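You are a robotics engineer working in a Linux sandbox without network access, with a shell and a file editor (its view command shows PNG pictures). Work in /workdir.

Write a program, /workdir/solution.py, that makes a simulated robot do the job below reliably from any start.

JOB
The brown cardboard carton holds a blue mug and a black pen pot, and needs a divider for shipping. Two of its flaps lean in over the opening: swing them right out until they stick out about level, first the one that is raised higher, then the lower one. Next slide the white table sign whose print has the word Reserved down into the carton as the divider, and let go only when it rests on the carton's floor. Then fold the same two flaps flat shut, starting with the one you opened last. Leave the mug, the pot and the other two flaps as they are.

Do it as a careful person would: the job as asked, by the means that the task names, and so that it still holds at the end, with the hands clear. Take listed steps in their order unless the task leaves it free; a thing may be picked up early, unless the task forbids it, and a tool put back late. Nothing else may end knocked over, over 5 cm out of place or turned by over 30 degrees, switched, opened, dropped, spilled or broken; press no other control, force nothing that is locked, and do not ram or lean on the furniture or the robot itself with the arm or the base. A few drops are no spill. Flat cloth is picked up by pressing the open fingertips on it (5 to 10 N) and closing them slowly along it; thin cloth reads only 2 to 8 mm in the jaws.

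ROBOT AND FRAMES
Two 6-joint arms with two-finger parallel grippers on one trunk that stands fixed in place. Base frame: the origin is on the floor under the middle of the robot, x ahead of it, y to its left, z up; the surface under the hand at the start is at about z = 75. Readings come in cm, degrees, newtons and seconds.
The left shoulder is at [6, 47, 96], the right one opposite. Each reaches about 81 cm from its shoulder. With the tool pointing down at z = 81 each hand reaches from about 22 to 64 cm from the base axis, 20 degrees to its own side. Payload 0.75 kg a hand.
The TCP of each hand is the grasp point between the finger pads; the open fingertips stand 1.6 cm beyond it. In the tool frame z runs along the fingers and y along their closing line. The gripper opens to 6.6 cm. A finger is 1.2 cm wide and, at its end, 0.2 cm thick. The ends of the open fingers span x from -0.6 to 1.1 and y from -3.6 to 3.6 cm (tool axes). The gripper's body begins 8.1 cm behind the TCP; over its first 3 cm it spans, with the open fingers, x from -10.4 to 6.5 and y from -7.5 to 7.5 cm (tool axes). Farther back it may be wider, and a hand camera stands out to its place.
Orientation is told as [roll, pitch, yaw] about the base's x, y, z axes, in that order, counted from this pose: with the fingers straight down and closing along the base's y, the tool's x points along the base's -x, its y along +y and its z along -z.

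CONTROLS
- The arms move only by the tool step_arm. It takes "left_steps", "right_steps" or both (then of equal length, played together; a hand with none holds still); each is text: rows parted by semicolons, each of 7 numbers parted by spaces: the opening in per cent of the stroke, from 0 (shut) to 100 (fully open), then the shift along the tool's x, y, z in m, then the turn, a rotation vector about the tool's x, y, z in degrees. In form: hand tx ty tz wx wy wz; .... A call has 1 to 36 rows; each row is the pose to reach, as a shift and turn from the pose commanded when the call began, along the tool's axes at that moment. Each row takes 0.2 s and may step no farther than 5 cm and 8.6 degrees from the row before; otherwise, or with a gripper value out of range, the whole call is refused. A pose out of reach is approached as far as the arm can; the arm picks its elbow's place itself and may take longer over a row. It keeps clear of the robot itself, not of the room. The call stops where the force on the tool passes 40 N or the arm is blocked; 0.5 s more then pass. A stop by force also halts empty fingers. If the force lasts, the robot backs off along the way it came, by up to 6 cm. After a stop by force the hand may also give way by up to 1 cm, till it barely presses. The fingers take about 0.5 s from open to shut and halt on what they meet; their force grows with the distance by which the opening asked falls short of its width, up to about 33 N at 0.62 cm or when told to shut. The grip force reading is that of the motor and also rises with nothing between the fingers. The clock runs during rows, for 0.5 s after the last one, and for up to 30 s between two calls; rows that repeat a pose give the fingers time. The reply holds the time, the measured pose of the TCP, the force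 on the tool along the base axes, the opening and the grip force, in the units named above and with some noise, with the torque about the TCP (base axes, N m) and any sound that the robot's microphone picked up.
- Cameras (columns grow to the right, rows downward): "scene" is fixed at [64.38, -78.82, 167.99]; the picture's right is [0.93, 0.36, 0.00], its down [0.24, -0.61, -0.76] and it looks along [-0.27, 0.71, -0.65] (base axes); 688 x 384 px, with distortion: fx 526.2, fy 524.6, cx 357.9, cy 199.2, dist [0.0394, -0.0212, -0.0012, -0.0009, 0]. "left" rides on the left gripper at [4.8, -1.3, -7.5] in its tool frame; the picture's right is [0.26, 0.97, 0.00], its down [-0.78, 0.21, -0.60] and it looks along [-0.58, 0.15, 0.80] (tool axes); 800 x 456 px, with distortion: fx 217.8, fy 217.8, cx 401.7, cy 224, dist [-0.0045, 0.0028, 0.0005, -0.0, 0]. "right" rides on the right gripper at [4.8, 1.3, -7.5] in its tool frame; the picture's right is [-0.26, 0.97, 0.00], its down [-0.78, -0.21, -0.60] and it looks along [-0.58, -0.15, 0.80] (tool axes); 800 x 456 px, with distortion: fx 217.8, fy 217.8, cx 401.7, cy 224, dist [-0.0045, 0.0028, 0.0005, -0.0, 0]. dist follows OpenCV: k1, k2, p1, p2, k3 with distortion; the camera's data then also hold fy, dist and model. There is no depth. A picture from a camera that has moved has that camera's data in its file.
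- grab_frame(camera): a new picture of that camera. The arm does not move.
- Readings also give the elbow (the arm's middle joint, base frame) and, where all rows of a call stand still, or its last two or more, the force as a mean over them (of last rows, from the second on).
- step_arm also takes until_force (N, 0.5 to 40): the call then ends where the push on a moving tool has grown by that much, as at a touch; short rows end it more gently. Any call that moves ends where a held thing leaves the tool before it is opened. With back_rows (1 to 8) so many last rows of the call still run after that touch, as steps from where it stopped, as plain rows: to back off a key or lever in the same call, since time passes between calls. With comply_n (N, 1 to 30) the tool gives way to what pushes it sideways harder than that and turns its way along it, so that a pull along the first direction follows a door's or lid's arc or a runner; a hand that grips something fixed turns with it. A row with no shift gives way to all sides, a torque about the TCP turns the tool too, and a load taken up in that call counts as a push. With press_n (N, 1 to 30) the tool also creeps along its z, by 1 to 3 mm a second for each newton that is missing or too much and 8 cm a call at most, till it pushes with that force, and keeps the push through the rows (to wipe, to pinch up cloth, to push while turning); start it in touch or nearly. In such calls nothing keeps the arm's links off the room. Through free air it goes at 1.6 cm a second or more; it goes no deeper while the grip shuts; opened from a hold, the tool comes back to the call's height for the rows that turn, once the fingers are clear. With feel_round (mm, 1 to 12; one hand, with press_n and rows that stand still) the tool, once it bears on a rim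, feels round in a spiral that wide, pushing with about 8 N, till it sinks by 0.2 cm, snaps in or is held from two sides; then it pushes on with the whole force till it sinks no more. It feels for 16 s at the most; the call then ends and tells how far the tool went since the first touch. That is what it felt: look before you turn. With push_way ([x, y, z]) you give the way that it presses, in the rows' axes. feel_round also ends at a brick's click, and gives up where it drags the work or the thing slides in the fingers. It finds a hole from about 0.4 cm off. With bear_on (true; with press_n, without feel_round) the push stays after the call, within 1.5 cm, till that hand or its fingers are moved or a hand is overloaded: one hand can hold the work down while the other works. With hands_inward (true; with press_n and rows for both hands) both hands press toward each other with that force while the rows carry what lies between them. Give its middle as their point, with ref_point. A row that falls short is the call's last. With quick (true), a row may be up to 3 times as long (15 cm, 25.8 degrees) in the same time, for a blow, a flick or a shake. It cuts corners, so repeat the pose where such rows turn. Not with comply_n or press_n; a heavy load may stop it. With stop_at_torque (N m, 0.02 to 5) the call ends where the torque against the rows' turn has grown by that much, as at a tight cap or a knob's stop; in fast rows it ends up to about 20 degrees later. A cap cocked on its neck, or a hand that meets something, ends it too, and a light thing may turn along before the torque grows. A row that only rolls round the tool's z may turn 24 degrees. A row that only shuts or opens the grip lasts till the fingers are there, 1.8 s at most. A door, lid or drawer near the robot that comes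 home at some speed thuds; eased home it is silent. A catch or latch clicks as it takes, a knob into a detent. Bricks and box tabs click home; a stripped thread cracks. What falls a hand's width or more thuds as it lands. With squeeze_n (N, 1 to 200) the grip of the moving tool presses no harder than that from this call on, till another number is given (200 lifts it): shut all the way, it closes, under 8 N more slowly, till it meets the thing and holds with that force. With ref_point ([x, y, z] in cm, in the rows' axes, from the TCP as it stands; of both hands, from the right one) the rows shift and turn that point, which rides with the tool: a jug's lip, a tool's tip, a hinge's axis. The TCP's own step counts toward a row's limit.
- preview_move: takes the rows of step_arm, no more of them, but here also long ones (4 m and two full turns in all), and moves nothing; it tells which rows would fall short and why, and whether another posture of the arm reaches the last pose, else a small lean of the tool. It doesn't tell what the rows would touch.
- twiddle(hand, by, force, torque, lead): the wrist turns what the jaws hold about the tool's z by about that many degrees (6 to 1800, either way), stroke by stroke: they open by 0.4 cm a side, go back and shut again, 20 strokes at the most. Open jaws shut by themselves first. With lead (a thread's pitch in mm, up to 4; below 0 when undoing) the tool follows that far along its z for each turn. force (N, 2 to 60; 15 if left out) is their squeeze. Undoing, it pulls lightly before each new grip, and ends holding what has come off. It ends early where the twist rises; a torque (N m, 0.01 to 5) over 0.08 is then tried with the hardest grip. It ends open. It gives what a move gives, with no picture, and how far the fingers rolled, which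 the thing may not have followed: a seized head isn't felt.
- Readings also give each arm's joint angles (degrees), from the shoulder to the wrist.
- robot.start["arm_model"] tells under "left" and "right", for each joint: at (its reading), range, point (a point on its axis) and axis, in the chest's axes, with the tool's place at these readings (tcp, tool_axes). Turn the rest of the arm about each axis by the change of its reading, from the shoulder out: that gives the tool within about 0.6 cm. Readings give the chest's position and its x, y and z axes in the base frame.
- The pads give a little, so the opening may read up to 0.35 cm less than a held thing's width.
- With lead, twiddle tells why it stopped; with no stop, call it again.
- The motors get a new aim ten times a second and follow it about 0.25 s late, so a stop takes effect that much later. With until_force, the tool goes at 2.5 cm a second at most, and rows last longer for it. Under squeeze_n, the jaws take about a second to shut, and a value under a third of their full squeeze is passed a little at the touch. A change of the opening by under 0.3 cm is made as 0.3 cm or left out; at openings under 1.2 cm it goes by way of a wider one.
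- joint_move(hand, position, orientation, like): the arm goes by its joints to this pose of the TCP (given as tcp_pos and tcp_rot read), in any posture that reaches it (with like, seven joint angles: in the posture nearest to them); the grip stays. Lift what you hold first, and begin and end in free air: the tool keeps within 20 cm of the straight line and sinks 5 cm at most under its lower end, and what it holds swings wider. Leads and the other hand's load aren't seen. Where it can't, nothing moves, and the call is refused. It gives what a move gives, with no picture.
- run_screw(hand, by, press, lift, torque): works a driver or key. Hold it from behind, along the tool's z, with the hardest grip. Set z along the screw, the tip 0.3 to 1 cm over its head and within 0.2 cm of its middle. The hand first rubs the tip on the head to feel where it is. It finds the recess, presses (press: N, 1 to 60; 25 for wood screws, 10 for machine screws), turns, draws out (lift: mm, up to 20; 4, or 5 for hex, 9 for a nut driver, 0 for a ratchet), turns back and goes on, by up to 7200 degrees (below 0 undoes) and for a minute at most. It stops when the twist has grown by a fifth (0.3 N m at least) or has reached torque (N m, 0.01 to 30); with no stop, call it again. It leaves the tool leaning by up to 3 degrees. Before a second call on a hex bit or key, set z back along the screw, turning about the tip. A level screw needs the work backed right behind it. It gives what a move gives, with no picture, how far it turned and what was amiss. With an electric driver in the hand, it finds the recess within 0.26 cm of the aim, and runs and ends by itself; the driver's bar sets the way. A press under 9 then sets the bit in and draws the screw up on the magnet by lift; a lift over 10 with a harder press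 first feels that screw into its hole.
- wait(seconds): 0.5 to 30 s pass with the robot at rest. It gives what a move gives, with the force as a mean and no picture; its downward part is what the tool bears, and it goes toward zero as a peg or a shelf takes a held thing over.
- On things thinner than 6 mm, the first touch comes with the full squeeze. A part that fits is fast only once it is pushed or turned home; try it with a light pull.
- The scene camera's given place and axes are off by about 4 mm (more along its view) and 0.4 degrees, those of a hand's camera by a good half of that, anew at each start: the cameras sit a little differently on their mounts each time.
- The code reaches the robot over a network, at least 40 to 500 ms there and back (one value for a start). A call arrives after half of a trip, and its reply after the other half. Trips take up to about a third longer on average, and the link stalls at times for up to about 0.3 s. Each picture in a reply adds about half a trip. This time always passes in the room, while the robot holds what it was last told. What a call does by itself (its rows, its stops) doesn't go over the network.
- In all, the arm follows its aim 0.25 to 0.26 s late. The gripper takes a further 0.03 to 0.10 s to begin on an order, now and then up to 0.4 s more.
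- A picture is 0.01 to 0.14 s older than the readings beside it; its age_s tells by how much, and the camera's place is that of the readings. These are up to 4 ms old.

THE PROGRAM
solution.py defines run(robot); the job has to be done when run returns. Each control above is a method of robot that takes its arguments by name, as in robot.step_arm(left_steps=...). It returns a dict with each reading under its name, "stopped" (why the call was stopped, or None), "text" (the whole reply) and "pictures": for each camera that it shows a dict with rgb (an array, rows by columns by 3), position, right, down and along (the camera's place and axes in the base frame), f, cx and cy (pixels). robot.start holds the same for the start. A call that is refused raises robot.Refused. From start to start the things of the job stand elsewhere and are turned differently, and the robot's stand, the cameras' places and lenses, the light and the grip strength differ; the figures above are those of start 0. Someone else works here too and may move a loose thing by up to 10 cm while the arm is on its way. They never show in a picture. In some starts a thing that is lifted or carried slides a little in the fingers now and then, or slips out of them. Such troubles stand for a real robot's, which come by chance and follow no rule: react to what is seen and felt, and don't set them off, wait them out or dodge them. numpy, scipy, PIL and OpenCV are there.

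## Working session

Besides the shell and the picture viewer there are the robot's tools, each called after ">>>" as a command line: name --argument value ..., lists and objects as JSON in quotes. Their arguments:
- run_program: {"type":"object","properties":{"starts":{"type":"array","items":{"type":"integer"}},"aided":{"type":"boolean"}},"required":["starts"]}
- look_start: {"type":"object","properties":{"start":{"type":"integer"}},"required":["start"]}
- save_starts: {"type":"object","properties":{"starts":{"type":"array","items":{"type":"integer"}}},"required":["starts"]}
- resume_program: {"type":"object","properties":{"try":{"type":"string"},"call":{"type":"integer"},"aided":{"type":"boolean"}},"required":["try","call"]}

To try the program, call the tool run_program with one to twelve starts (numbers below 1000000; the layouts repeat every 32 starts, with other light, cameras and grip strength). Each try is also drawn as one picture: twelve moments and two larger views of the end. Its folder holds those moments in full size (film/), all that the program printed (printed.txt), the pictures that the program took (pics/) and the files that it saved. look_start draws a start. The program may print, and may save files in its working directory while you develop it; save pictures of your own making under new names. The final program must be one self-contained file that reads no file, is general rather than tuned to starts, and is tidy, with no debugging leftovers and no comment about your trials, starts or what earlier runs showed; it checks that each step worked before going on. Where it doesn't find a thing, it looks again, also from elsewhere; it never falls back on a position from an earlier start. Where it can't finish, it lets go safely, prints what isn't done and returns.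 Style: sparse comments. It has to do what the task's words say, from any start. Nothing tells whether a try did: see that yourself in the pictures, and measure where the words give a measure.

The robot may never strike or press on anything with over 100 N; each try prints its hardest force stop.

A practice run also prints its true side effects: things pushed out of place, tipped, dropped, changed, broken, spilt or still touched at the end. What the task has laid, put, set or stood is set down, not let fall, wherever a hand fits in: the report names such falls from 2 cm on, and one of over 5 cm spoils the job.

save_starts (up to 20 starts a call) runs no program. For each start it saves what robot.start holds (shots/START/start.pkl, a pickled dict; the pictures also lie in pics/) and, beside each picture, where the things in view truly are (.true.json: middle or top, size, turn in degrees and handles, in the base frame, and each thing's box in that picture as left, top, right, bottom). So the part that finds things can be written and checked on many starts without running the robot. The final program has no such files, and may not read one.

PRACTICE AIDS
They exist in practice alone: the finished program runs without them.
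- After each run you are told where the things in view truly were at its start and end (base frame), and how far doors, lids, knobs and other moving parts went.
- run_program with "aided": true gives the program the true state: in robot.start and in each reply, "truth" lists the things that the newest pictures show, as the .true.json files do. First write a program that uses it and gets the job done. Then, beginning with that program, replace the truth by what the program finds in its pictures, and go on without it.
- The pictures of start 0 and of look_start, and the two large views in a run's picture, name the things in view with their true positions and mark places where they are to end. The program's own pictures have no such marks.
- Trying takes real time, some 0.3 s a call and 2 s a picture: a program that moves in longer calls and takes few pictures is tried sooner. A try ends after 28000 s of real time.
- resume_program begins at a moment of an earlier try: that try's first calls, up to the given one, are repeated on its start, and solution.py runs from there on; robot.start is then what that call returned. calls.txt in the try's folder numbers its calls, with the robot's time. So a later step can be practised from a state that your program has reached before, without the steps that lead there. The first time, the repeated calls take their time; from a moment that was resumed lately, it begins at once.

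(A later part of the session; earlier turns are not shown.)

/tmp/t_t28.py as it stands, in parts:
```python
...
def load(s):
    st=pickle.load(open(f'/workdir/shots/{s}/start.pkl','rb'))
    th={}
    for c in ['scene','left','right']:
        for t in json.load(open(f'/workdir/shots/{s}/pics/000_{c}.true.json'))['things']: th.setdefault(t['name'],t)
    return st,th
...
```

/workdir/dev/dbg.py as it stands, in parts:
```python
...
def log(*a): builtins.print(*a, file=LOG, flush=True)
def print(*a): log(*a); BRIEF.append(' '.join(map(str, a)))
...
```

>>> run_program --starts '[24,17,13,30,8,20]' --aided true

```text
start 24: the program ran to its end; ended at 895 s after 271 calls; force stops 0; side effects: none; picture: runs/017_start24/film.png
truly, at the start (base frame, cm): carton near flap middle [59.2, -38.6, 94.0], turned to -35.1 degrees (shut -90.0, open 104.0); carton far flap middle [40.4, -38.5, 91.9], turned to -60.2 degrees (shut -90.0, open 72.0); table sign middle [35.4, 14.7, 80.4], turned 179.0 degrees; carton wall flap middle [48.9, -24.0, 96.6], turned to 3.0 degrees (shut -90.0, open 3.0); open carton middle [48.8, -38.5, 82.0], turned 90.0 degrees; carton room flap middle [48.7, -57.7, 85.0], turned to 128.2 degrees (shut -90.0, open 128.0); wet wipes pack middle [74.3, -40.5, 92.6]
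truly, at the end (base frame, cm): carton near flap middle [55.0, -38.7, 88.5], turned to -90.0 degrees (shut -90.0, open 104.0); carton far flap middle [40.0, -38.1, 88.5], turned to -90.0 degrees (shut -90.0, open 72.0); carton room flap middle [46.9, -57.4, 84.8], turned to 130.8 degrees (shut -90.0, open 128.0); carton wall flap middle [48.0, -23.8, 96.6], turned to 3.2 degrees (shut -90.0, open 3.0); mug middle [46.0, -48.1, 80.1], turned -179.0 degrees
truly, parts that move: carton near flap turns from -90 (shut) to 104 (open) degrees: -35.1 at the start, -90 to 97.2 on the way, -90 at the end; carton far flap turns from -90 (shut) to 72 (open) degrees: -60.2 at the start, -90 to 96.2 on the way, -90 at the end; carton wall flap turns from -90 (shut) to 3 (open) degrees: 3 at the start, 3 to 3.2 on the way, 3.2 at the end; carton room flap turns from -90 (shut) to 128 (open) degrees: 128.2 at the start, 128.2 to 130.8 on the way, 130.8 at the end; left cable flap turns from 0 (shut) to 100 (open) degrees: -0 at the start, -0 to -0 on the way, -0 at the end; back leaf of the table 9 card turns from 0 (shut) to 180 (open) degrees: -0 at the start, -0 to -0 on the way, -0 at the end
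slide | slide | slide | slide | f0>45 | slide | slide | f0>98 | f1>95 | pick | hand_over | set_down | f1>-90 | f0>-90 | slide | slide | slide | 271 calls 895 s

start 17: the program ran to its end; ended at 754 s after 244 calls; force stops 0; side effects: none; picture: runs/017_start17/film.png
truly, at the start (base frame, cm): carton near flap middle [61.7, -34.5, 94.0], turned to -35.1 degrees (shut -90.0, open 104.0); carton far flap middle [43.1, -32.1, 91.9], turned to -60.2 degrees (shut -90.0, open 72.0); table sign middle [43.4, 11.4, 80.4], turned -150.0 degrees; carton room flap middle [48.9, -52.2, 85.0], turned to 128.2 degrees (shut -90.0, open 128.0); carton wall flap middle [53.3, -18.8, 96.6], turned to 3.0 degrees (shut -90.0, open 3.0); open carton middle [51.4, -33.2, 82.0], turned 83.0 degrees; place card middle [30.0, -65.9, 75.1], turned -85.0 degrees; pen pot middle [52.6, -23.8, 80.3], turned 83.0 degrees
truly, at the end (base frame, cm): carton near flap middle [58.9, -34.5, 88.5], turned to -90.0 degrees (shut -90.0, open 104.0); carton far flap middle [44.0, -32.4, 88.5], turned to -90.0 degrees (shut -90.0, open 72.0); table sign middle [50.9, -32.7, 80.8], turned -8.0 degrees; carton room flap middle [48.7, -52.3, 84.9], turned to 129.8 degrees (shut -90.0, open 128.0)
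truly, parts that move: carton near flap turns from -90 (shut) to 104 (open) degrees: -35.1 at the start, -90 to 98.9 on the way, -90 at the end; carton far flap turns from -90 (shut) to 72 (open) degrees: -60.2 at the start, -90 to 98.6 on the way, -90 at the end; carton room flap turns from -90 (shut) to 128 (open) degrees: 128.2 at the start, 128.2 to 129.8 on the way, 129.8 at the end; carton wall flap turns from -90 (shut) to 3 (open) degrees: 3 at the start, 3 to 3.1 on the way, 3.1 at the end; back leaf of the table 9 card turns from 0 (shut) to 180 (open) degrees: -0 at the start, -0 to -0 on the way, -0 at the end
slide | slide | f0>50 | slide | f0>97 | f1>98 | pick | hand_over | set_down | f1>39 | f1>-90 | !! 208 step_arm ['heard: thud'] | f0>-89 | slide | slide | 244 calls 754 s

start 13: the program ran to its end; ended at 933 s after 323 calls; force stops 0; side effects: none; picture: runs/017_start13/film.png
truly, at the start (base frame, cm): carton near flap middle [59.5, -21.1, 94.0], turned to -35.1 degrees (shut -90.0, open 104.0); carton far flap middle [41.6, -15.3, 91.9], turned to -60.2 degrees (shut -90.0, open 72.0); table sign middle [39.9, 30.5, 80.4], turned -17.0 degrees; carton wall flap middle [54.1, -4.1, 96.6], turned to 3.0 degrees (shut -90.0, open 3.0); rubber stamp middle [33.0, -77.0, 78.9], turned -90.0 degrees; pen pot middle [52.6, -8.9, 80.3], turned 72.0 degrees; place card middle [25.0, -68.2, 75.1], turned -92.0 degrees; ink pad middle [26.4, -92.0, 75.6], turned -90.0 degrees; ink pad lid middle [33.9, -92.0, 75.5], turned to 178.0 degrees (shut 0.0, open 178.0); open carton middle [49.6, -17.9, 82.0], turned 72.0 degrees; mug middle [44.9, -26.4, 80.1], turned 162.0 degrees
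truly, at the end (base frame, cm): carton near flap middle [56.1, -19.3, 88.5], turned to -90.0 degrees (shut -90.0, open 104.0); carton far flap middle [42.0, -14.0, 88.5], turned to -90.0 degrees (shut -90.0, open 72.0); table sign middle [48.3, -15.6, 80.8], turned -20.0 degrees; carton room flap middle [42.4, -34.5, 84.9], turned to 129.9 degrees (shut -90.0, open 128.0); place card middle [25.0, -51.2, 75.1], turned -85.0 degrees
truly, parts that move: carton near flap turns from -90 (shut) to 104 (open) degrees: -35.1 at the start, -90 to 100 on the way, -90 at the end; carton far flap turns from -90 (shut) to 72 (open) degrees: -60.2 at the start, -90 to 98.9 on the way, -90 at the end; carton wall flap turns from -90 (shut) to 3 (open) degrees: 3 at the start, 3 to 3.1 on the way, 3.1 at the end; ink pad lid turns from 0 (shut) to 178 (open) degrees: 178 at the start, 178 to 178 on the way, 178 at the end; carton room flap turns from -90 (shut) to 128 (open) degrees: 128.2 at the start, 128.2 to 129.9 on the way, 129.9 at the end; left cable flap turns from 0 (shut) to 100 (open) degrees: -0 at the start, -0 to -0 on the way, -0 at the end; back leaf of the table 9 card turns from 0 (shut) to 180 (open) degrees: -0 at the start, -0 to -0 on the way, -0 at the end; right cable flap turns from 0 (shut) to 100 (open) degrees: -0 at the start, -0 to -0 on the way, -0 at the end
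slide | slide | f0>42 | slide | slide | slide | f0>100 | f1>99 | pick | !! 152 step_arm ['heard: thud', 'stopped in row 10 (left hand): the held thing left the tool; the commanded pose is now the me | set_down | Setback: the left arm was stopped: stopped in row 10 (left hand): the held thing left the tool; the commanded pose is now the measured one. | pick | !! 187 step_arm ['stopped in row 4 (left hand): the held thing left the tool; the commanded pose is now the measured one'] | set_down | Setback: the left arm was stopped: stopped in row 4 (left hand): the held thing left the tool; the commanded pose is now the measured one. | pick | set_down | f1>4 | f1>-90 | f0>-90 | slide | slide | 323 calls 933 s

start 30: the program ran to its end; ended at 709 s after 245 calls; force stops 0; side effects: none; picture: runs/017_start30/film.png
truly, at the start (base frame, cm): carton near flap middle [34.6, -27.0, 94.0], turned to -35.1 degrees (shut -90.0, open 104.0); carton far flap middle [53.2, -29.6, 91.9], turned to -60.2 degrees (shut -90.0, open 72.0); table sign middle [49.6, 14.4, 80.4], turned 31.0 degrees; carton wall flap middle [42.9, -42.8, 96.6], turned to 3.0 degrees (shut -90.0, open 3.0); pen pot middle [43.6, -37.8, 80.3], turned -98.0 degrees; open carton middle [44.9, -28.4, 82.0], turned -98.0 degrees
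truly, at the end (base frame, cm): carton near flap middle [37.8, -27.7, 88.5], turned to -90.0 degrees (shut -90.0, open 104.0); carton far flap middle [52.7, -29.7, 88.5], turned to -90.0 degrees (shut -90.0, open 72.0); table sign middle [45.7, -28.4, 80.8], turned 173.0 degrees; carton wall flap middle [43.3, -43.2, 96.6], turned to 3.0 degrees (shut -90.0, open 3.0); place card middle [30.0, -57.5, 75.1], turned -85.0 degrees; pen pot middle [44.0, -38.2, 80.3], turned -98.0 degrees
truly, parts that move: carton near flap turns from -90 (shut) to 104 (open) degrees: -35.1 at the start, -90 to 96.1 on the way, -90 at the end; carton far flap turns from -90 (shut) to 72 (open) degrees: -60.2 at the start, -90 to 97 on the way, -90 at the end; carton wall flap turns from -90 (shut) to 3 (open) degrees: 3 at the start, 3 to 3.1 on the way, 3 at the end; carton room flap turns from -90 (shut) to 128 (open) degrees: 128.2 at the start, 128.2 to 129 on the way, 129 at the end
slide | f0>43 | slide | slide | f0>95 | f1>97 | pick | hand_over | set_down | f1>36 | !! 192 step_arm ['heard: thud'] | f1>-90 | f0>-64 | f0>-90 | slide | 245 calls 709 s

start 8: the program ran to its end; ended at 614 s after 225 calls; force stops 0; side effects: none; picture: runs/017_start8/film.png
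truly, at the start (base frame, cm): carton near flap middle [42.5, -17.6, 94.0], turned to -35.1 degrees (shut -90.0, open 104.0); carton far flap middle [55.7, -30.9, 91.9], turned to -60.2 degrees (shut -90.0, open 72.0); table sign middle [47.8, 9.8, 80.4], turned -37.0 degrees; carton wall flap middle [39.5, -35.3, 96.6], turned to 3.0 degrees (shut -90.0, open 3.0); pen pot middle [43.1, -31.7, 80.3], turned -135.0 degrees; open carton middle [49.8, -25.0, 82.0], turned -135.0 degrees; mug middle [57.8, -19.6, 80.1], turned -45.0 degrees
truly, at the end (base frame, cm): carton near flap middle [43.3, -20.0, 88.5], turned to -90.0 degrees (shut -90.0, open 104.0); carton far flap middle [54.1, -30.5, 88.5], turned to -90.0 degrees (shut -90.0, open 72.0); table sign middle [48.5, -24.9, 80.8], turned -44.0 degrees; carton wall flap middle [38.6, -35.7, 96.6], turned to 2.9 degrees (shut -90.0, open 3.0)
truly, parts that move: carton near flap turns from -90 (shut) to 104 (open) degrees: -35.1 at the start, -90 to 98 on the way, -90 at the end; carton far flap turns from -90 (shut) to 72 (open) degrees: -60.2 at the start, -90 to 96.3 on the way, -90 at the end; carton wall flap turns from -90 (shut) to 3 (open) degrees: 3 at the start, 2.9 to 3.1 on the way, 2.9 at the end; carton room flap turns from -90 (shut) to 128 (open) degrees: 128.2 at the start, 128.2 to 129.4 on the way, 129.4 at the end; right cable flap turns from 0 (shut) to 100 (open) degrees: -0 at the start, -0 to -0 on the way, -0 at the end
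pick | set_down | set_aside | slide | f0>47 | slide | f0>97 | f1>98 | pick | hand_over | set_down | f1>-90 | !! 201 step_arm ['heard: thud'] | f0>-89 | slide | 225 calls 614 s

start 20: the program ran to its end; ended at 670 s after 201 calls; force stops 0; side effects: none; picture: runs/017_start20/film.png
truly, at the start (base frame, cm): carton near flap middle [62.0, -19.1, 94.0], turned to -35.1 degrees (shut -90.0, open 104.0); carton far flap middle [44.3, -13.0, 91.9], turned to -60.2 degrees (shut -90.0, open 72.0); table sign middle [37.2, 17.6, 80.4], turned 71.0 degrees; carton room flap middle [45.9, -33.8, 85.0], turned to 128.2 degrees (shut -90.0, open 128.0); mug middle [47.4, -24.1, 80.1], turned 161.0 degrees; carton wall flap middle [57.0, -2.0, 96.6], turned to 3.0 degrees (shut -90.0, open 3.0); open carton middle [52.2, -15.7, 82.0], turned 71.0 degrees; wet wipes pack middle [74.3, -40.5, 92.6]
truly, at the end (base frame, cm): carton near flap middle [58.4, -18.2, 88.5], turned to -90.0 degrees (shut -90.0, open 104.0); carton far flap middle [44.4, -12.7, 88.5], turned to -90.0 degrees (shut -90.0, open 72.0); table sign middle [50.6, -14.9, 80.8], turned 158.0 degrees; carton room flap middle [44.4, -33.2, 84.9], turned to 129.4 degrees (shut -90.0, open 128.0); place card middle [25.0, -59.9, 75.1], turned -85.0 degrees
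truly, parts that move: carton near flap turns from -90 (shut) to 104 (open) degrees: -35.1 at the start, -90 to 97.6 on the way, -90 at the end; carton far flap turns from -90 (shut) to 72 (open) degrees: -60.2 at the start, -90 to 95.5 on the way, -90 at the end; carton room flap turns from -90 (shut) to 128 (open) degrees: 128.2 at the start, 128.2 to 129.4 on the way, 129.4 at the end; carton wall flap turns from -90 (shut) to 3 (open) degrees: 3 at the start, 2.9 to 3.1 on the way, 2.9 at the end; back leaf of the table 9 card turns from 0 (shut) to 180 (open) degrees: -0 at the start, -0 to -0 on the way, -0 at the end
slide | f0>95 | f1>96 | pick | hand_over | set_down | f1>4 | f1>-90 | !! 176 step_arm ['heard: thud'] | f0>-90 | slide | 201 calls 670 s
```

```bash
cd /workdir && grep -v "^        \(track\|orient\|word\|place_c\|plan_s\)" runs/017_start13/log.txt | sed 's/C \[[^]]*\] dC \[[^]]*\] true \[[^]]*\]//' | cut -c1-200 | sed -n '/see_sign/,$p' | head -48
```

```text
 134  438s see_sign()   dS [-0.   0.3 -0. ] yaw 1 tilt 0/0 [14s]
        edge_aside 0.30 0.33
 142  460s take()   dS [-0.   0.6 -0. ] yaw 1 tilt 0/1 [11s]
 145  463s pick()   dS [-0.1  0.4 -0.1] yaw 1 tilt 1/0 [24s]
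        fit_sign [ 40.4  30.6  77.8  -0.3  -2.1 163.1] share 0.87 left [0.4 0.3 0.4 1.  1.  1.1]
 149  472s see_held()   dS [ 0.6  0.1 -0.3] yaw -1 tilt 1/0 [13s]
!! 152 step_arm ['heard: thud', 'stopped in row 10 (left hand): the held thing left the tool; the commanded pose is now the me
 153  485s set_down() raised  dS [ 1.6 -2.9 20.8] yaw -3 tilt 17/0 [6s]
Setback: the left arm was stopped: stopped in row 10 (left hand): the held thing left the tool; the commanded pose is now the measured one.
 157  491s see_carton()   [7s]
        fit_sign [ 38.7 -61.9  77.4 -79.4 -77.7  61.8] share 0.30 left [0.6 0.3 0.  0.1 0.1 1.7]
        fit_sign [ 29.2 -55.2  77.4 -78.1 -79.8  63.5] share 0.40 left [0.4 0.4 0.  0.1 0.1 1.7]
        fit_sign [ 39.2 -46.4  77.4 -75.3 -83.7  66.5] share 0.00 left [2.  2.  0.1 0.1 0.1 6. ]
        fit_sign [ 38.1 -62.5  77.4 -79.7 -77.3  61.5] share 0.23 left [1.4 1.1 0.  0.1 0.1 1.6]
        fit_sign [ 45.9  29.8  75.   -0.    0.  165.6] share 0.52 left [0.5 0.5 0.  0.1 0.1 1.2]
        fit_sign [ 45.4  30.1  75.    0.    0.  166.3] share 0.92 left [0.5 0.5 0.  0.1 0.1 1.1]
        fit_sign [ 45.4  30.   75.   -0.    0.  166.3] share 0.90 left [0.5 0.4 0.  0.1 0.1 1.1]
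 167  516s inspect_sign(1,)   [10s]
 167  516s find_sign()   [31s]
 167  516s see_sign()   dS [-0.2  0.4 -0. ] yaw 0 tilt 0/0 [31s]
 167  516s recover()   dS [-0.2  0.4 -0. ] yaw 0 tilt 0/0 [38s]
        fit_sign [ 45.4  30.   75.    0.    0.  166.2] share 0.80 left [0.5 0.5 0.  0.1 0.1 1.1]
        fit_sign [ 45.3  29.9  75.   -0.    0.  166.2] share 0.80 left [0.5 0.4 0.  0.1 0.1 1.1]
 171  523s inspect_sign(0,)   [7s]
 171  523s see_sign()   dS [-0.3  0.3 -0. ] yaw 0 tilt 0/0 [7s]
        edge_aside 0.30 0.35
 177  536s take()   dS [-0.2  0.7 -0. ] yaw 0 tilt 0/0 [11s]
 180  539s pick()   dS [-0.2  0.6  0. ] yaw 0 tilt 1/1 [14s]
        fit_sign [ 46.5  29.4  77.6  -0.1  -2.4 164.9] share 0.90 left [0.5 0.4 0.5 1.1 0.9 1. ]
 184  548s see_held()   dS [ 1.   0.1 -0.3] yaw -1 tilt 2/0 [12s]
!! 187 step_arm ['stopped in row 4 (left hand): the held thing left the tool; the commanded pose is now the measured one']
 188  560s set_down() raised  dS [ 1.9 -2.4 10.1] yaw -4 tilt 5/0 [6s]
Setback: the left arm was stopped: stopped in row 4 (left hand): the held thing left the tool; the commanded pose is now the measured one.
 192  566s see_carton()   [8s]
        fit_sign [ 38.7 -62.   77.4 -79.5 -77.6  61.8] share 0.31 left [0.5 0.3 0.  0.1 0.1 1.6]
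        fit_sign [  47.8   38.6   77.4  -21.6 -130.7  103.9] share 0.46 left [0.7 0.9 0.  0.1 0.1 4.4]
 197  582s inspect_sign(1,)   [13s]
        fit_sign [ 39.2 -46.4  77.4 -75.3 -83.7  66.5] share 0.00 left [2.  2.  0.1 0.1 0.1 6. ]
        fit_sign [ 39.2 -51.2  77.4 -75.3 -83.7  66.5] share 0.00 left [2.  2.  0.1 0.1 0.1 6. ]
        fit_sign [ 38.5 -62.2  77.4 -80.2 -76.5  60.8] share 0.32 left [0.5 0.4 0.  0.1 0.1 1.8]
        fit_sign [ 44.1  28.9  75.   -0.   -0.  162.8] share 0.59 left [0.5 0.5 0.  0.1 0.1 1.1]
        fit_sign [ 43.7  29.2  75.    0.    0.  162.9] share 0.86 left [0.5 0.5 0.  0.1 0.1 1.1]
        fit_sign [ 43.6  29.1  75.    0.    0.  163. ] share 0.85 left [0.5 0.4 0.  0.1 0.1 1.1]
 205  601s inspect_sign(1,)   [13s]
 205  601s find_sign()   [44s]
 205  601s see_sign()   dS [-0.3  0.4 -0. ] yaw -0 tilt 0/0 [45s]
 205  601s recover()   dS [-0.3  0.4 -0. ] yaw -0 tilt 0/0 [52s]
        fit_sign [ 43.8  29.1  75.    0.    0.  163. ] share 0.87 left [0.5 0.5 0.  0.1 0.1 1.1]
```

View /workdir/runs/017_start13/film.png

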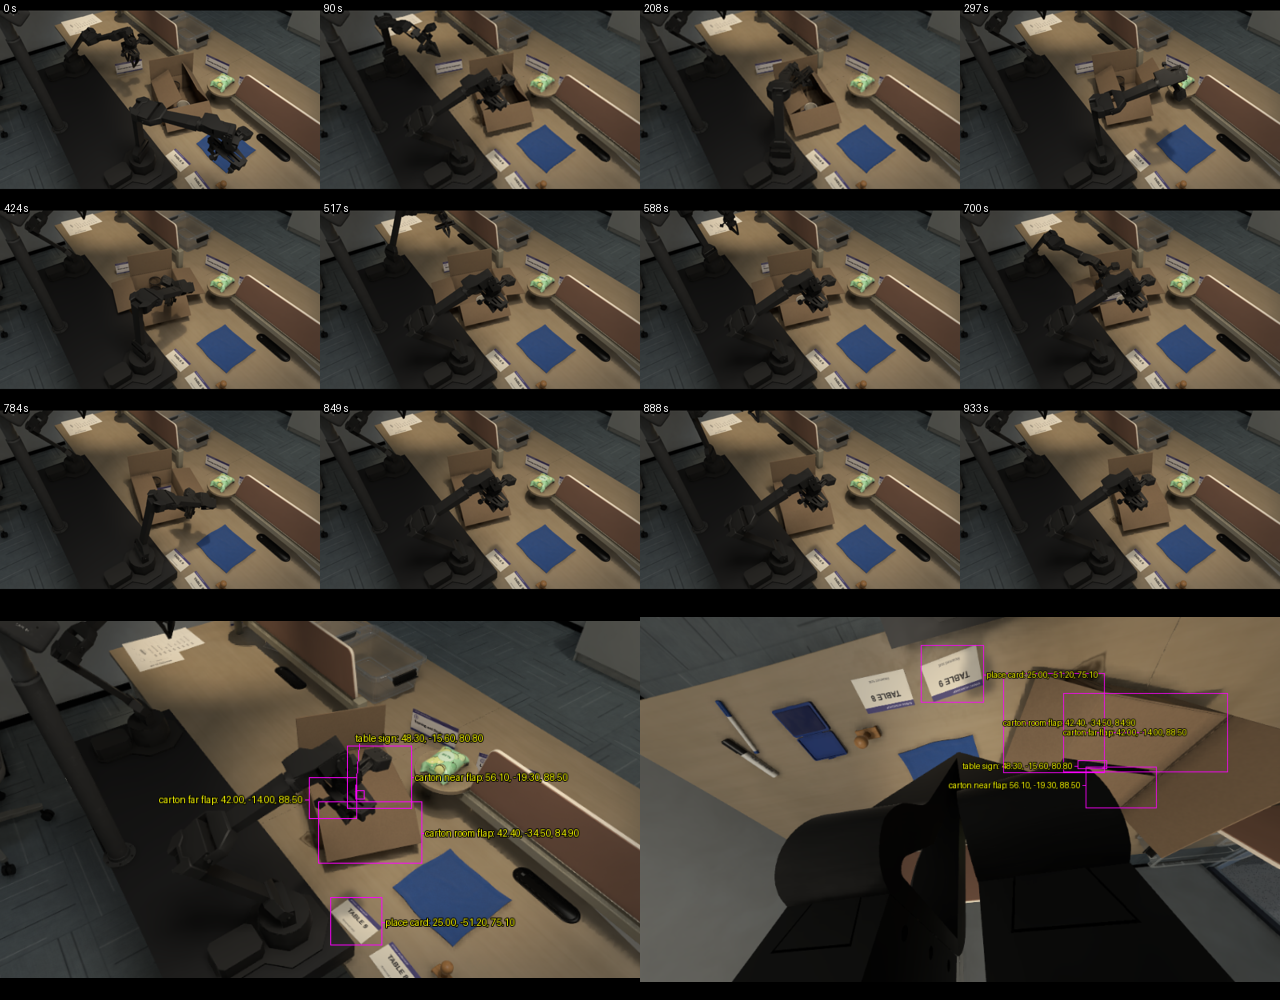

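```bash
cd /workdir && for r in 24 17; do grep "room_needed\| slide(\| stroke(" runs/017_start$r/log.txt | sed 's/ dS .*//' | cut -c1-150 | head -16; done; python3 - <<'E'
import pickle,glob,numpy as np
for f in sorted(glob.glob('runs/01[0-7]_start*/log.pkl')):
    V,E=pickle.load(open(f,'rb'))
    first=[e['n'] for e in E if e['name']=='take']
    if not first or 'truth' not in V[0]: continue
    P=np.array([v['truth']['table sign']['centre'] for v in V if v['n']<first[0] and 'table sign' in v['truth']])
    if len(P) and np.ptp(P,axis=0).max()>0.5: print(f,P[0],P[-1])
E
```

```text
        room_needed [20.2  9. ]
  53  183s slide(6,) True C [ 39.4 -38.7  92.1 -35.7 -59.4   3.2 126.5] dC [-0.4 -0.4  0.5] true [-35.3, -60.6, 3.0, 128.4]
        room_needed [24.  -5.2]
  64  241s slide(6,) True C [ 44.2 -38.7  90.3 -32.2 -61.2   2.9 126.9] dC [ 0.2 -0.2  0.9] true [-35.4, -60.7, 3.0, 128.5]
        room_needed [21.   3.8]
  75  293s slide(6,) True C [ 40.5 -38.8  90.9 -35.9 -58.9   3.1 127. ] dC [-0.4 -0.3  0.5] true [-35.4, -60.3, 3.0, 128.6]
        room_needed [21.  0.]
  75  293s slide(6,) False C [ 40.5 -38.8  90.9 -35.9 -58.9   3.1 127. ] dC [-0.4 -0.3  0.5] true [-35.4, -60.3, 3.0, 128.6]
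  89  333s stroke(0, 45)  C [ 41.  -38.8  90.9  44.7 -60.9   2.7 128.8] dC [ 0.1 -0.3  0.5] true [43.7, -60.4, 3.0, 128.7]
        room_needed [21.  0.]
 104  392s slide(25,) True C [ 41.1 -26.1  86.3  46.2 -62.6   1.9 128.6] dC [-0.2  0.   0.9] true [52.2, -60.7, 3.1, 129.0]
        room_needed [10.5  0. ]
 117  448s slide(25,) True C [ 41.2 -16.3  93.2  46.5 -63.4   1.7 129.3] dC [-0.1 -0.1  0.6] true [69.1, -61.0, 3.1, 129.3]
        room_needed [0. 0.]
 130  479s stroke(0, 95)  C [ 41.1 -16.4  93.4  97.6 -63.    2.2 129.5] dC [-0.2 -0.3  0.8] true [96.6, -61.1, 3.1, 129.3]
        room_needed [0. 0.]
        room_needed [ 5.2 11.2]
  53  191s slide(6,) True C [ 41.  -31.6 445.7 -35.9 -60.6   2.8 127.2] dC [-0.1  0.2  0.3] true [-35.3, -60.8, 3.0, 128.5]
        room_needed [6. 0.]
  53  191s slide(6,) False C [ 41.  -31.6 445.7 -35.9 -60.6   2.8 127.2] dC [-0.1  0.2  0.3] true [-35.3, -60.8, 3.0, 128.5]
  67  229s stroke(0, 45)  C [ 40.9 -31.6 445.5  50.5 -60.7   2.7 126.8] dC [-0.1  0.3  0.2] true [50.0, -60.9, 3.0, 128.5]
        room_needed [6. 0.]
  81  281s slide(25,) True C [ 41.7 -25.4 442.   56.4 -60.9   2.8 127.1] dC [-0.   0.4 -0.1] true [60.6, -61.1, 3.0, 128.7]
        room_needed [0. 0.]
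  95  317s stroke(0, 95)  C [ 41.6 -25.3 441.8  96.8 -61.9   2.6 127.2] dC [-0.1  0.5 -0.3] true [98.4, -61.1, 3.0, 128.8]
        room_needed [0. 0.]
 109  356s stroke(1, 95)  C [ 41.6 -25.5 442.   97.   98.3   2.9 127.8] dC [-0.2  0.3 -0.1] true [98.5, 98.5, 3.1, 128.9]
        room_needed [0. 0.]
 181  556s stroke(1, -92)  C [ 41.7 -25.7 442.6  97.6  38.6   3.4 127.5] dC [-0.   0.2  0.5] true [98.7, 38.5, 3.1, 129.0]
 199  607s stroke(1, -92)  C [ 41.7 -25.6 442.3  98.1 -89.8   2.9 127.9] dC [-0.   0.2  0.1] true [98.9, -90.0, 3.1, 129.2]
        room_needed [0. 0.]
 216  658s stroke(0, -92)  C [ 41.6 -25.6 442.1 -89.  -89.4   3.  129.2] dC [-0.1  0.2 -0. ] true [-90.0, -90.0, 3.1, 129.4]
```

```bash
cd /workdir && sed -n '/^def sign_outline/,$p' dev/p4_see.py
```

```text
def sign_outline(T, faces):
    """The borders of the sign's card and of its two bands."""
    a, (z0, z1, z2, z3) = Sign.HALF, Sign.BANDS
    lines = [([x, 0, z], [0, 0, z]) for z in Sign.BANDS for x in (-a, a)]
    lines += [([x, 0, low], [x, 0, high]) for x in (-a, a) for low, high in ((z0, 5.6), (5.6, z3))]
    darker = np.outer([1, 1, -1, -1, 1, 1, -1, -1, 0, 0, 0, 0], 0.1 * T[:3, 2])
    return carry(T, np.array(lines, float)), darker, faces


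def sign_score(view, poses, faces, slack=0):
    """How much of a pale card between two purple bands the picture shows at each pose."""
    columns = np.array([-11, -9.4, -7.5, -4, 0, 4, 7.5, 9.4, 11])
    rows = np.array([np.mean(Sign.BANDS[:2]), 3.2, 7.4, np.mean(Sign.BANDS[2:])])
    points = np.stack(np.broadcast_arrays(columns[:, None], 0, rows), -1).reshape(-1, 3)
    at = view.pixels(points.astype(np.float32), (inv(poses) @ view.pose).astype(np.float32))[0]
    at = at.reshape(len(poses), len(columns), len(rows), 2)
    pixel = view.nearest(at)
    purple = cv2.dilate(view.purple, np.ones((2 * slack + 1,) * 2, np.uint8))[pixel]
    along, up = at[:, -1, 1] - at[:, 0, 1], at[:, 4, 3] - at[:, 4, 0]
    tall = np.abs(along[:, 0] * up[:, 1] - along[:, 1] * up[:, 0]) / (np.hypot(*along.T) + 1e-6)
    light = view.light[pixel]
    flaw = view.purple[pixel][..., 1:3].mean(-1) + np.clip(2 * np.abs(light[..., 1] - light[..., 2]) - 0.3, 0, 1)
    flaw += np.clip(3 * (light[..., [0, 3]].min(-1) - light[..., 1:3].min(-1)), 0, 1)
    bands = 0.35 * (purple[..., 0] + purple[..., 3]) + 0.3 * np.minimum(purple[..., 0], purple[..., 3])
    inside = np.maximum(bands - 0.6 * flaw * np.clip((tall - 8) / 12, 0, 1)[:, None], 0) - 0.2
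    worth = np.where(np.abs(columns) < Sign.HALF, inside, -view.purple[pixel][..., [0, 3]].mean(-1))
    worth *= view.free[pixel].all(-1) * np.clip(tall / 20, 0.3, 1)[:, None]
    hopeful = np.flatnonzero((worth.max(1) > 0.1) | (len(poses) < 3000))
    worth[hopeful] *= in_sight(carry(poses[hopeful], points[1::4]), view.pose[:3, 3], faces)
    return worth.sum(1)


def edge_aside(view, T, along):
    """Seen from above, how far beside its place the sign's top edge runs near that point, and how clearly."""
    x = np.clip(along, -6, 6) + np.linspace(-3.5, 3.5, 15)
    X = grid((-3, 3.01, 0.1), (-0.15, 0.16, 0.05))
    y = X[:, :1] + X[:, 1:] * (x - along) + np.array([-0.15, 0, 0.15, -1.3, 1.3])[:, None, None]
    at = view.pixels(carry(T, np.stack(np.broadcast_arrays(x, y, Sign.HEIGHT), -1)))[0]
    pale = view.sample(0.5 * view.light - view.warmth, at)
    clear = np.percentile(pale[:3].mean(0) - pale[3:].max(0), 35, axis=1)
    return X[clear.argmax(), 0], clear.max()


def word_match(view, T, word='Reserved'):
    """How well some part of the sign's line of print matches the word."""
    side = np.sign((view.pose[:3, 3] - T[:3, 3]) @ T[:3, 1])
    x, z = np.meshgrid(np.arange(-10, 10, 0.1) * -side, np.arange(6.9, 3.6, -0.1))
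    strip = view.sample(view.light, view.pixels(carry(T, np.dstack([x, 0 * x, z])), view.fitted)[0])
    font = ImageFont.load_default(80)
    page = Image.new('L', (int(font.getlength(word)) + 24, 88), 255)
    ImageDraw.Draw(page).text((12, 72), word, 0, font, 'ls', stroke_width=1)

    def detail(image):
        image = cv2.GaussianBlur(image, (0, 0), 0.9)
        return image - cv2.blur(image, (15, 1))

    best = -1.0
    for width in np.geomspace(45, 85, 28):
        size = round(width), round(width * page.height / page.width)
        ink = cv2.resize(np.array(page, np.float32), size, interpolation=cv2.INTER_AREA)
        best = max(best, cv2.matchTemplate(detail(strip), detail(ink), cv2.TM_CCOEFF_NORMED).max())
    return best


def scores(score, X):
    return np.concatenate([score(X[k:k + 4000]) for k in range(0, len(X), 4000)])


def share(found):
    return found[:, 0].sum() / (found[:, 1].sum() + 5)


def search_carton(views, places, angles):
    """The place (x, y, yaw) at which the pictures best show a carton with about these flap angles."""
    lines, _, faces = carton_outline([0, 0, 0, *angles])
    return places[scores(lambda X: sum(edge_score(view, on_desk(X) @ shift(z=-TABLE), lines, faces) for view in views),
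                         places).argmax()]


def outline_score(view, lines, faces, count=10):
    """Like edge_score for one pose, but lines that fall together in the picture share their worth."""
    points, ahead = dots(lines, count)
    seen = in_sight(points, view.pose[:3, 3], faces)
    at = view.pixels(points[seen])[0]
    run = view.pixels(ahead[seen])[0] - at
    length, way = np.hypot(*run.T) * 100 / count + 1e-6, np.arctan2(run[:, 1], run[:, 0])
    x, y = np.moveaxis(at[:, None] - at, -1, 0)
    along, across = x * np.cos(way) + y * np.sin(way), x * np.sin(way) - y * np.cos(way)
    together = lack(np.abs(along) / length, 1) * np.exp(-(across / 5) ** 2) * np.cos(way[:, None] - way) ** 12
    edges = view.edges()[(np.round(way * View.WAYS / np.pi).astype(int) % View.WAYS,) + view.nearest(at)]
    return (edges * np.minimum(length, 16) * (1 + 1 / together.sum(1))).sum() / 2


def search_flap(views, carton, i, lo, hi):
    """The carton with flap i at the angle between lo and hi at which the pictures best show it."""
    angles, totals = np.arange(max(lo, -90), hi, 2.0), []
    for angle in angles:
        lines, _, faces = carton_outline(carton.with_flap(i, angle).state)
        totals.append(sum(outline_score(view, lines, faces) for view in views))
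    return carton.with_flap(i, angles[np.argmax(totals)])


def orient_carton(views, carton, turns):
    """Fit the carton with its leaning flaps to the pictures, turned by whichever of the angles fits best.

    The last picture's camera is put where it fits. Returns the carton and what that picture shows of it.
    """
    last, pose, options = views[-1], views[-1].pose, []
    for turn in turns:
        guess, last.pose = Carton(*carton.state[:3] + [0, 0, turn], *(Carton.LEANING if turn else carton.angles)), pose
        if last.hand:
            turn_onto(last, guess)
        for i in (0, 1):
            guess = search_flap(views, guess, i, -85, -5)
        options.append(fit(carton_outline, guess.state, np.array([3, 3, 6, 6, 6, 3, 3.0]), views))
    state, _, cameras, found = max(options, key=lambda option: (option[3] @ [2, -1]).sum())
    last.pose = cameras[-1] if last.hand else pose
    return Carton(*state), found[-1:]


def track_carton(views, carton, flap=None, span=None):
    """The carton as the pictures show it, near where it was; None if they do not show it well."""
    best = None
    for far in (0, 13):
        guess = carton
        if far:
            near = grid((-far, far + 1, 1.5), (-far, far + 1, 1.5), (-32, 33, 4)) + carton.state[:3]
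            guess = Carton(*search_carton(views, near, carton.angles), *carton.angles)
        if flap is not None:
            guess = search_flap(views, guess, flap, *span)
        state, left, _, found = fit(carton_outline, guess.state, np.array([1.5, 1.5, 3, 4, 4, 2, 2.0]), views, (6, 4, 3, 2))
        if best is None or found[:, 0].sum() > 1.1 * best[2][:, 0].sum():
            best = state, left, found
        if share(found) > 0.78:
            break
    state, left, found = best
    if share(found) > 0.65 and found[:, 0].sum() > 40 and (flap is None or left[3 + flap] < 2.5):
        return Carton(*state)


def turn_onto(view, carton):
    """Turn a camera whose aim is off by some degrees till its picture fits the carton."""
    lines, _, faces = carton_outline(carton.state)
    poses = view.pose @ np.array([twist(np.r_[0, 0, 0, turn]) for turn in grid(*[(-10.5, 11, 1.5)] * 2, (-10, 11, 2))])
    view.pose = poses[edge_score(view, view.pose @ inv(poses), lines, faces, 10).argmax()]


def fit_sign(views, T, doubt, faces, rest=np.eye(4)):
    """The sign's pose near T @ rest, the share of its lines that was found and the doubt, in T's axes, that is left."""
    loose = np.flatnonzero(np.asarray(doubt) > 0.5)
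    span = 2.0 * np.asarray(doubt)[loose]

    def poses(X):
        V = np.zeros((len(X), 6))
        V[:, loose] = X
        return T @ shift(*V[:, :3].T) @ spin(2, V[:, 5]) @ spin(1, V[:, 4]) @ spin(0, V[:, 3])

    def cost(X):
        return 0.3 * ((X / span) ** 2).sum(1) - sum(sign_score(view, poses(X) @ rest, faces, 1) for view in views)

    start = poses(minimise(cost, -span, span, 60, 25, 0 * span)[0][None])[0]
    helpful = [view for view in views if sign_score(view, start[None] @ rest, faces, 2)[0] > 0.8]
    if not helpful:
        return T @ rest, 0.0, np.asarray(doubt)
    state, left, cameras, found = fit(lambda v: sign_outline(T @ twist(v) @ rest, faces), untwist(inv(T) @ start),
                                      np.asarray(doubt, float), helpful, (5, 4, 3, 2))
    for view, camera in zip(helpful, cameras):
        view.fitted = camera
    return T @ twist(state) @ rest, share(found), left


def at_rest(T):
    """A place on the desk and the way of resting there that come nearest to the sign's pose T."""
    return on_desk(np.r_[T[:2, 3], np.degrees(np.arctan2(T[1, 0], T[0, 0]))]), Sign.RESTS[np.argmax(Sign.RESTS[:, 2, :3] @ T[2, :3])]


def fit_resting(views, T, faces):
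    place, rest = at_rest(T)
    return fit_sign(views, place, (2.0, 2.0, 0.05, 0.1, 0.1, 6.0), faces, rest)
```

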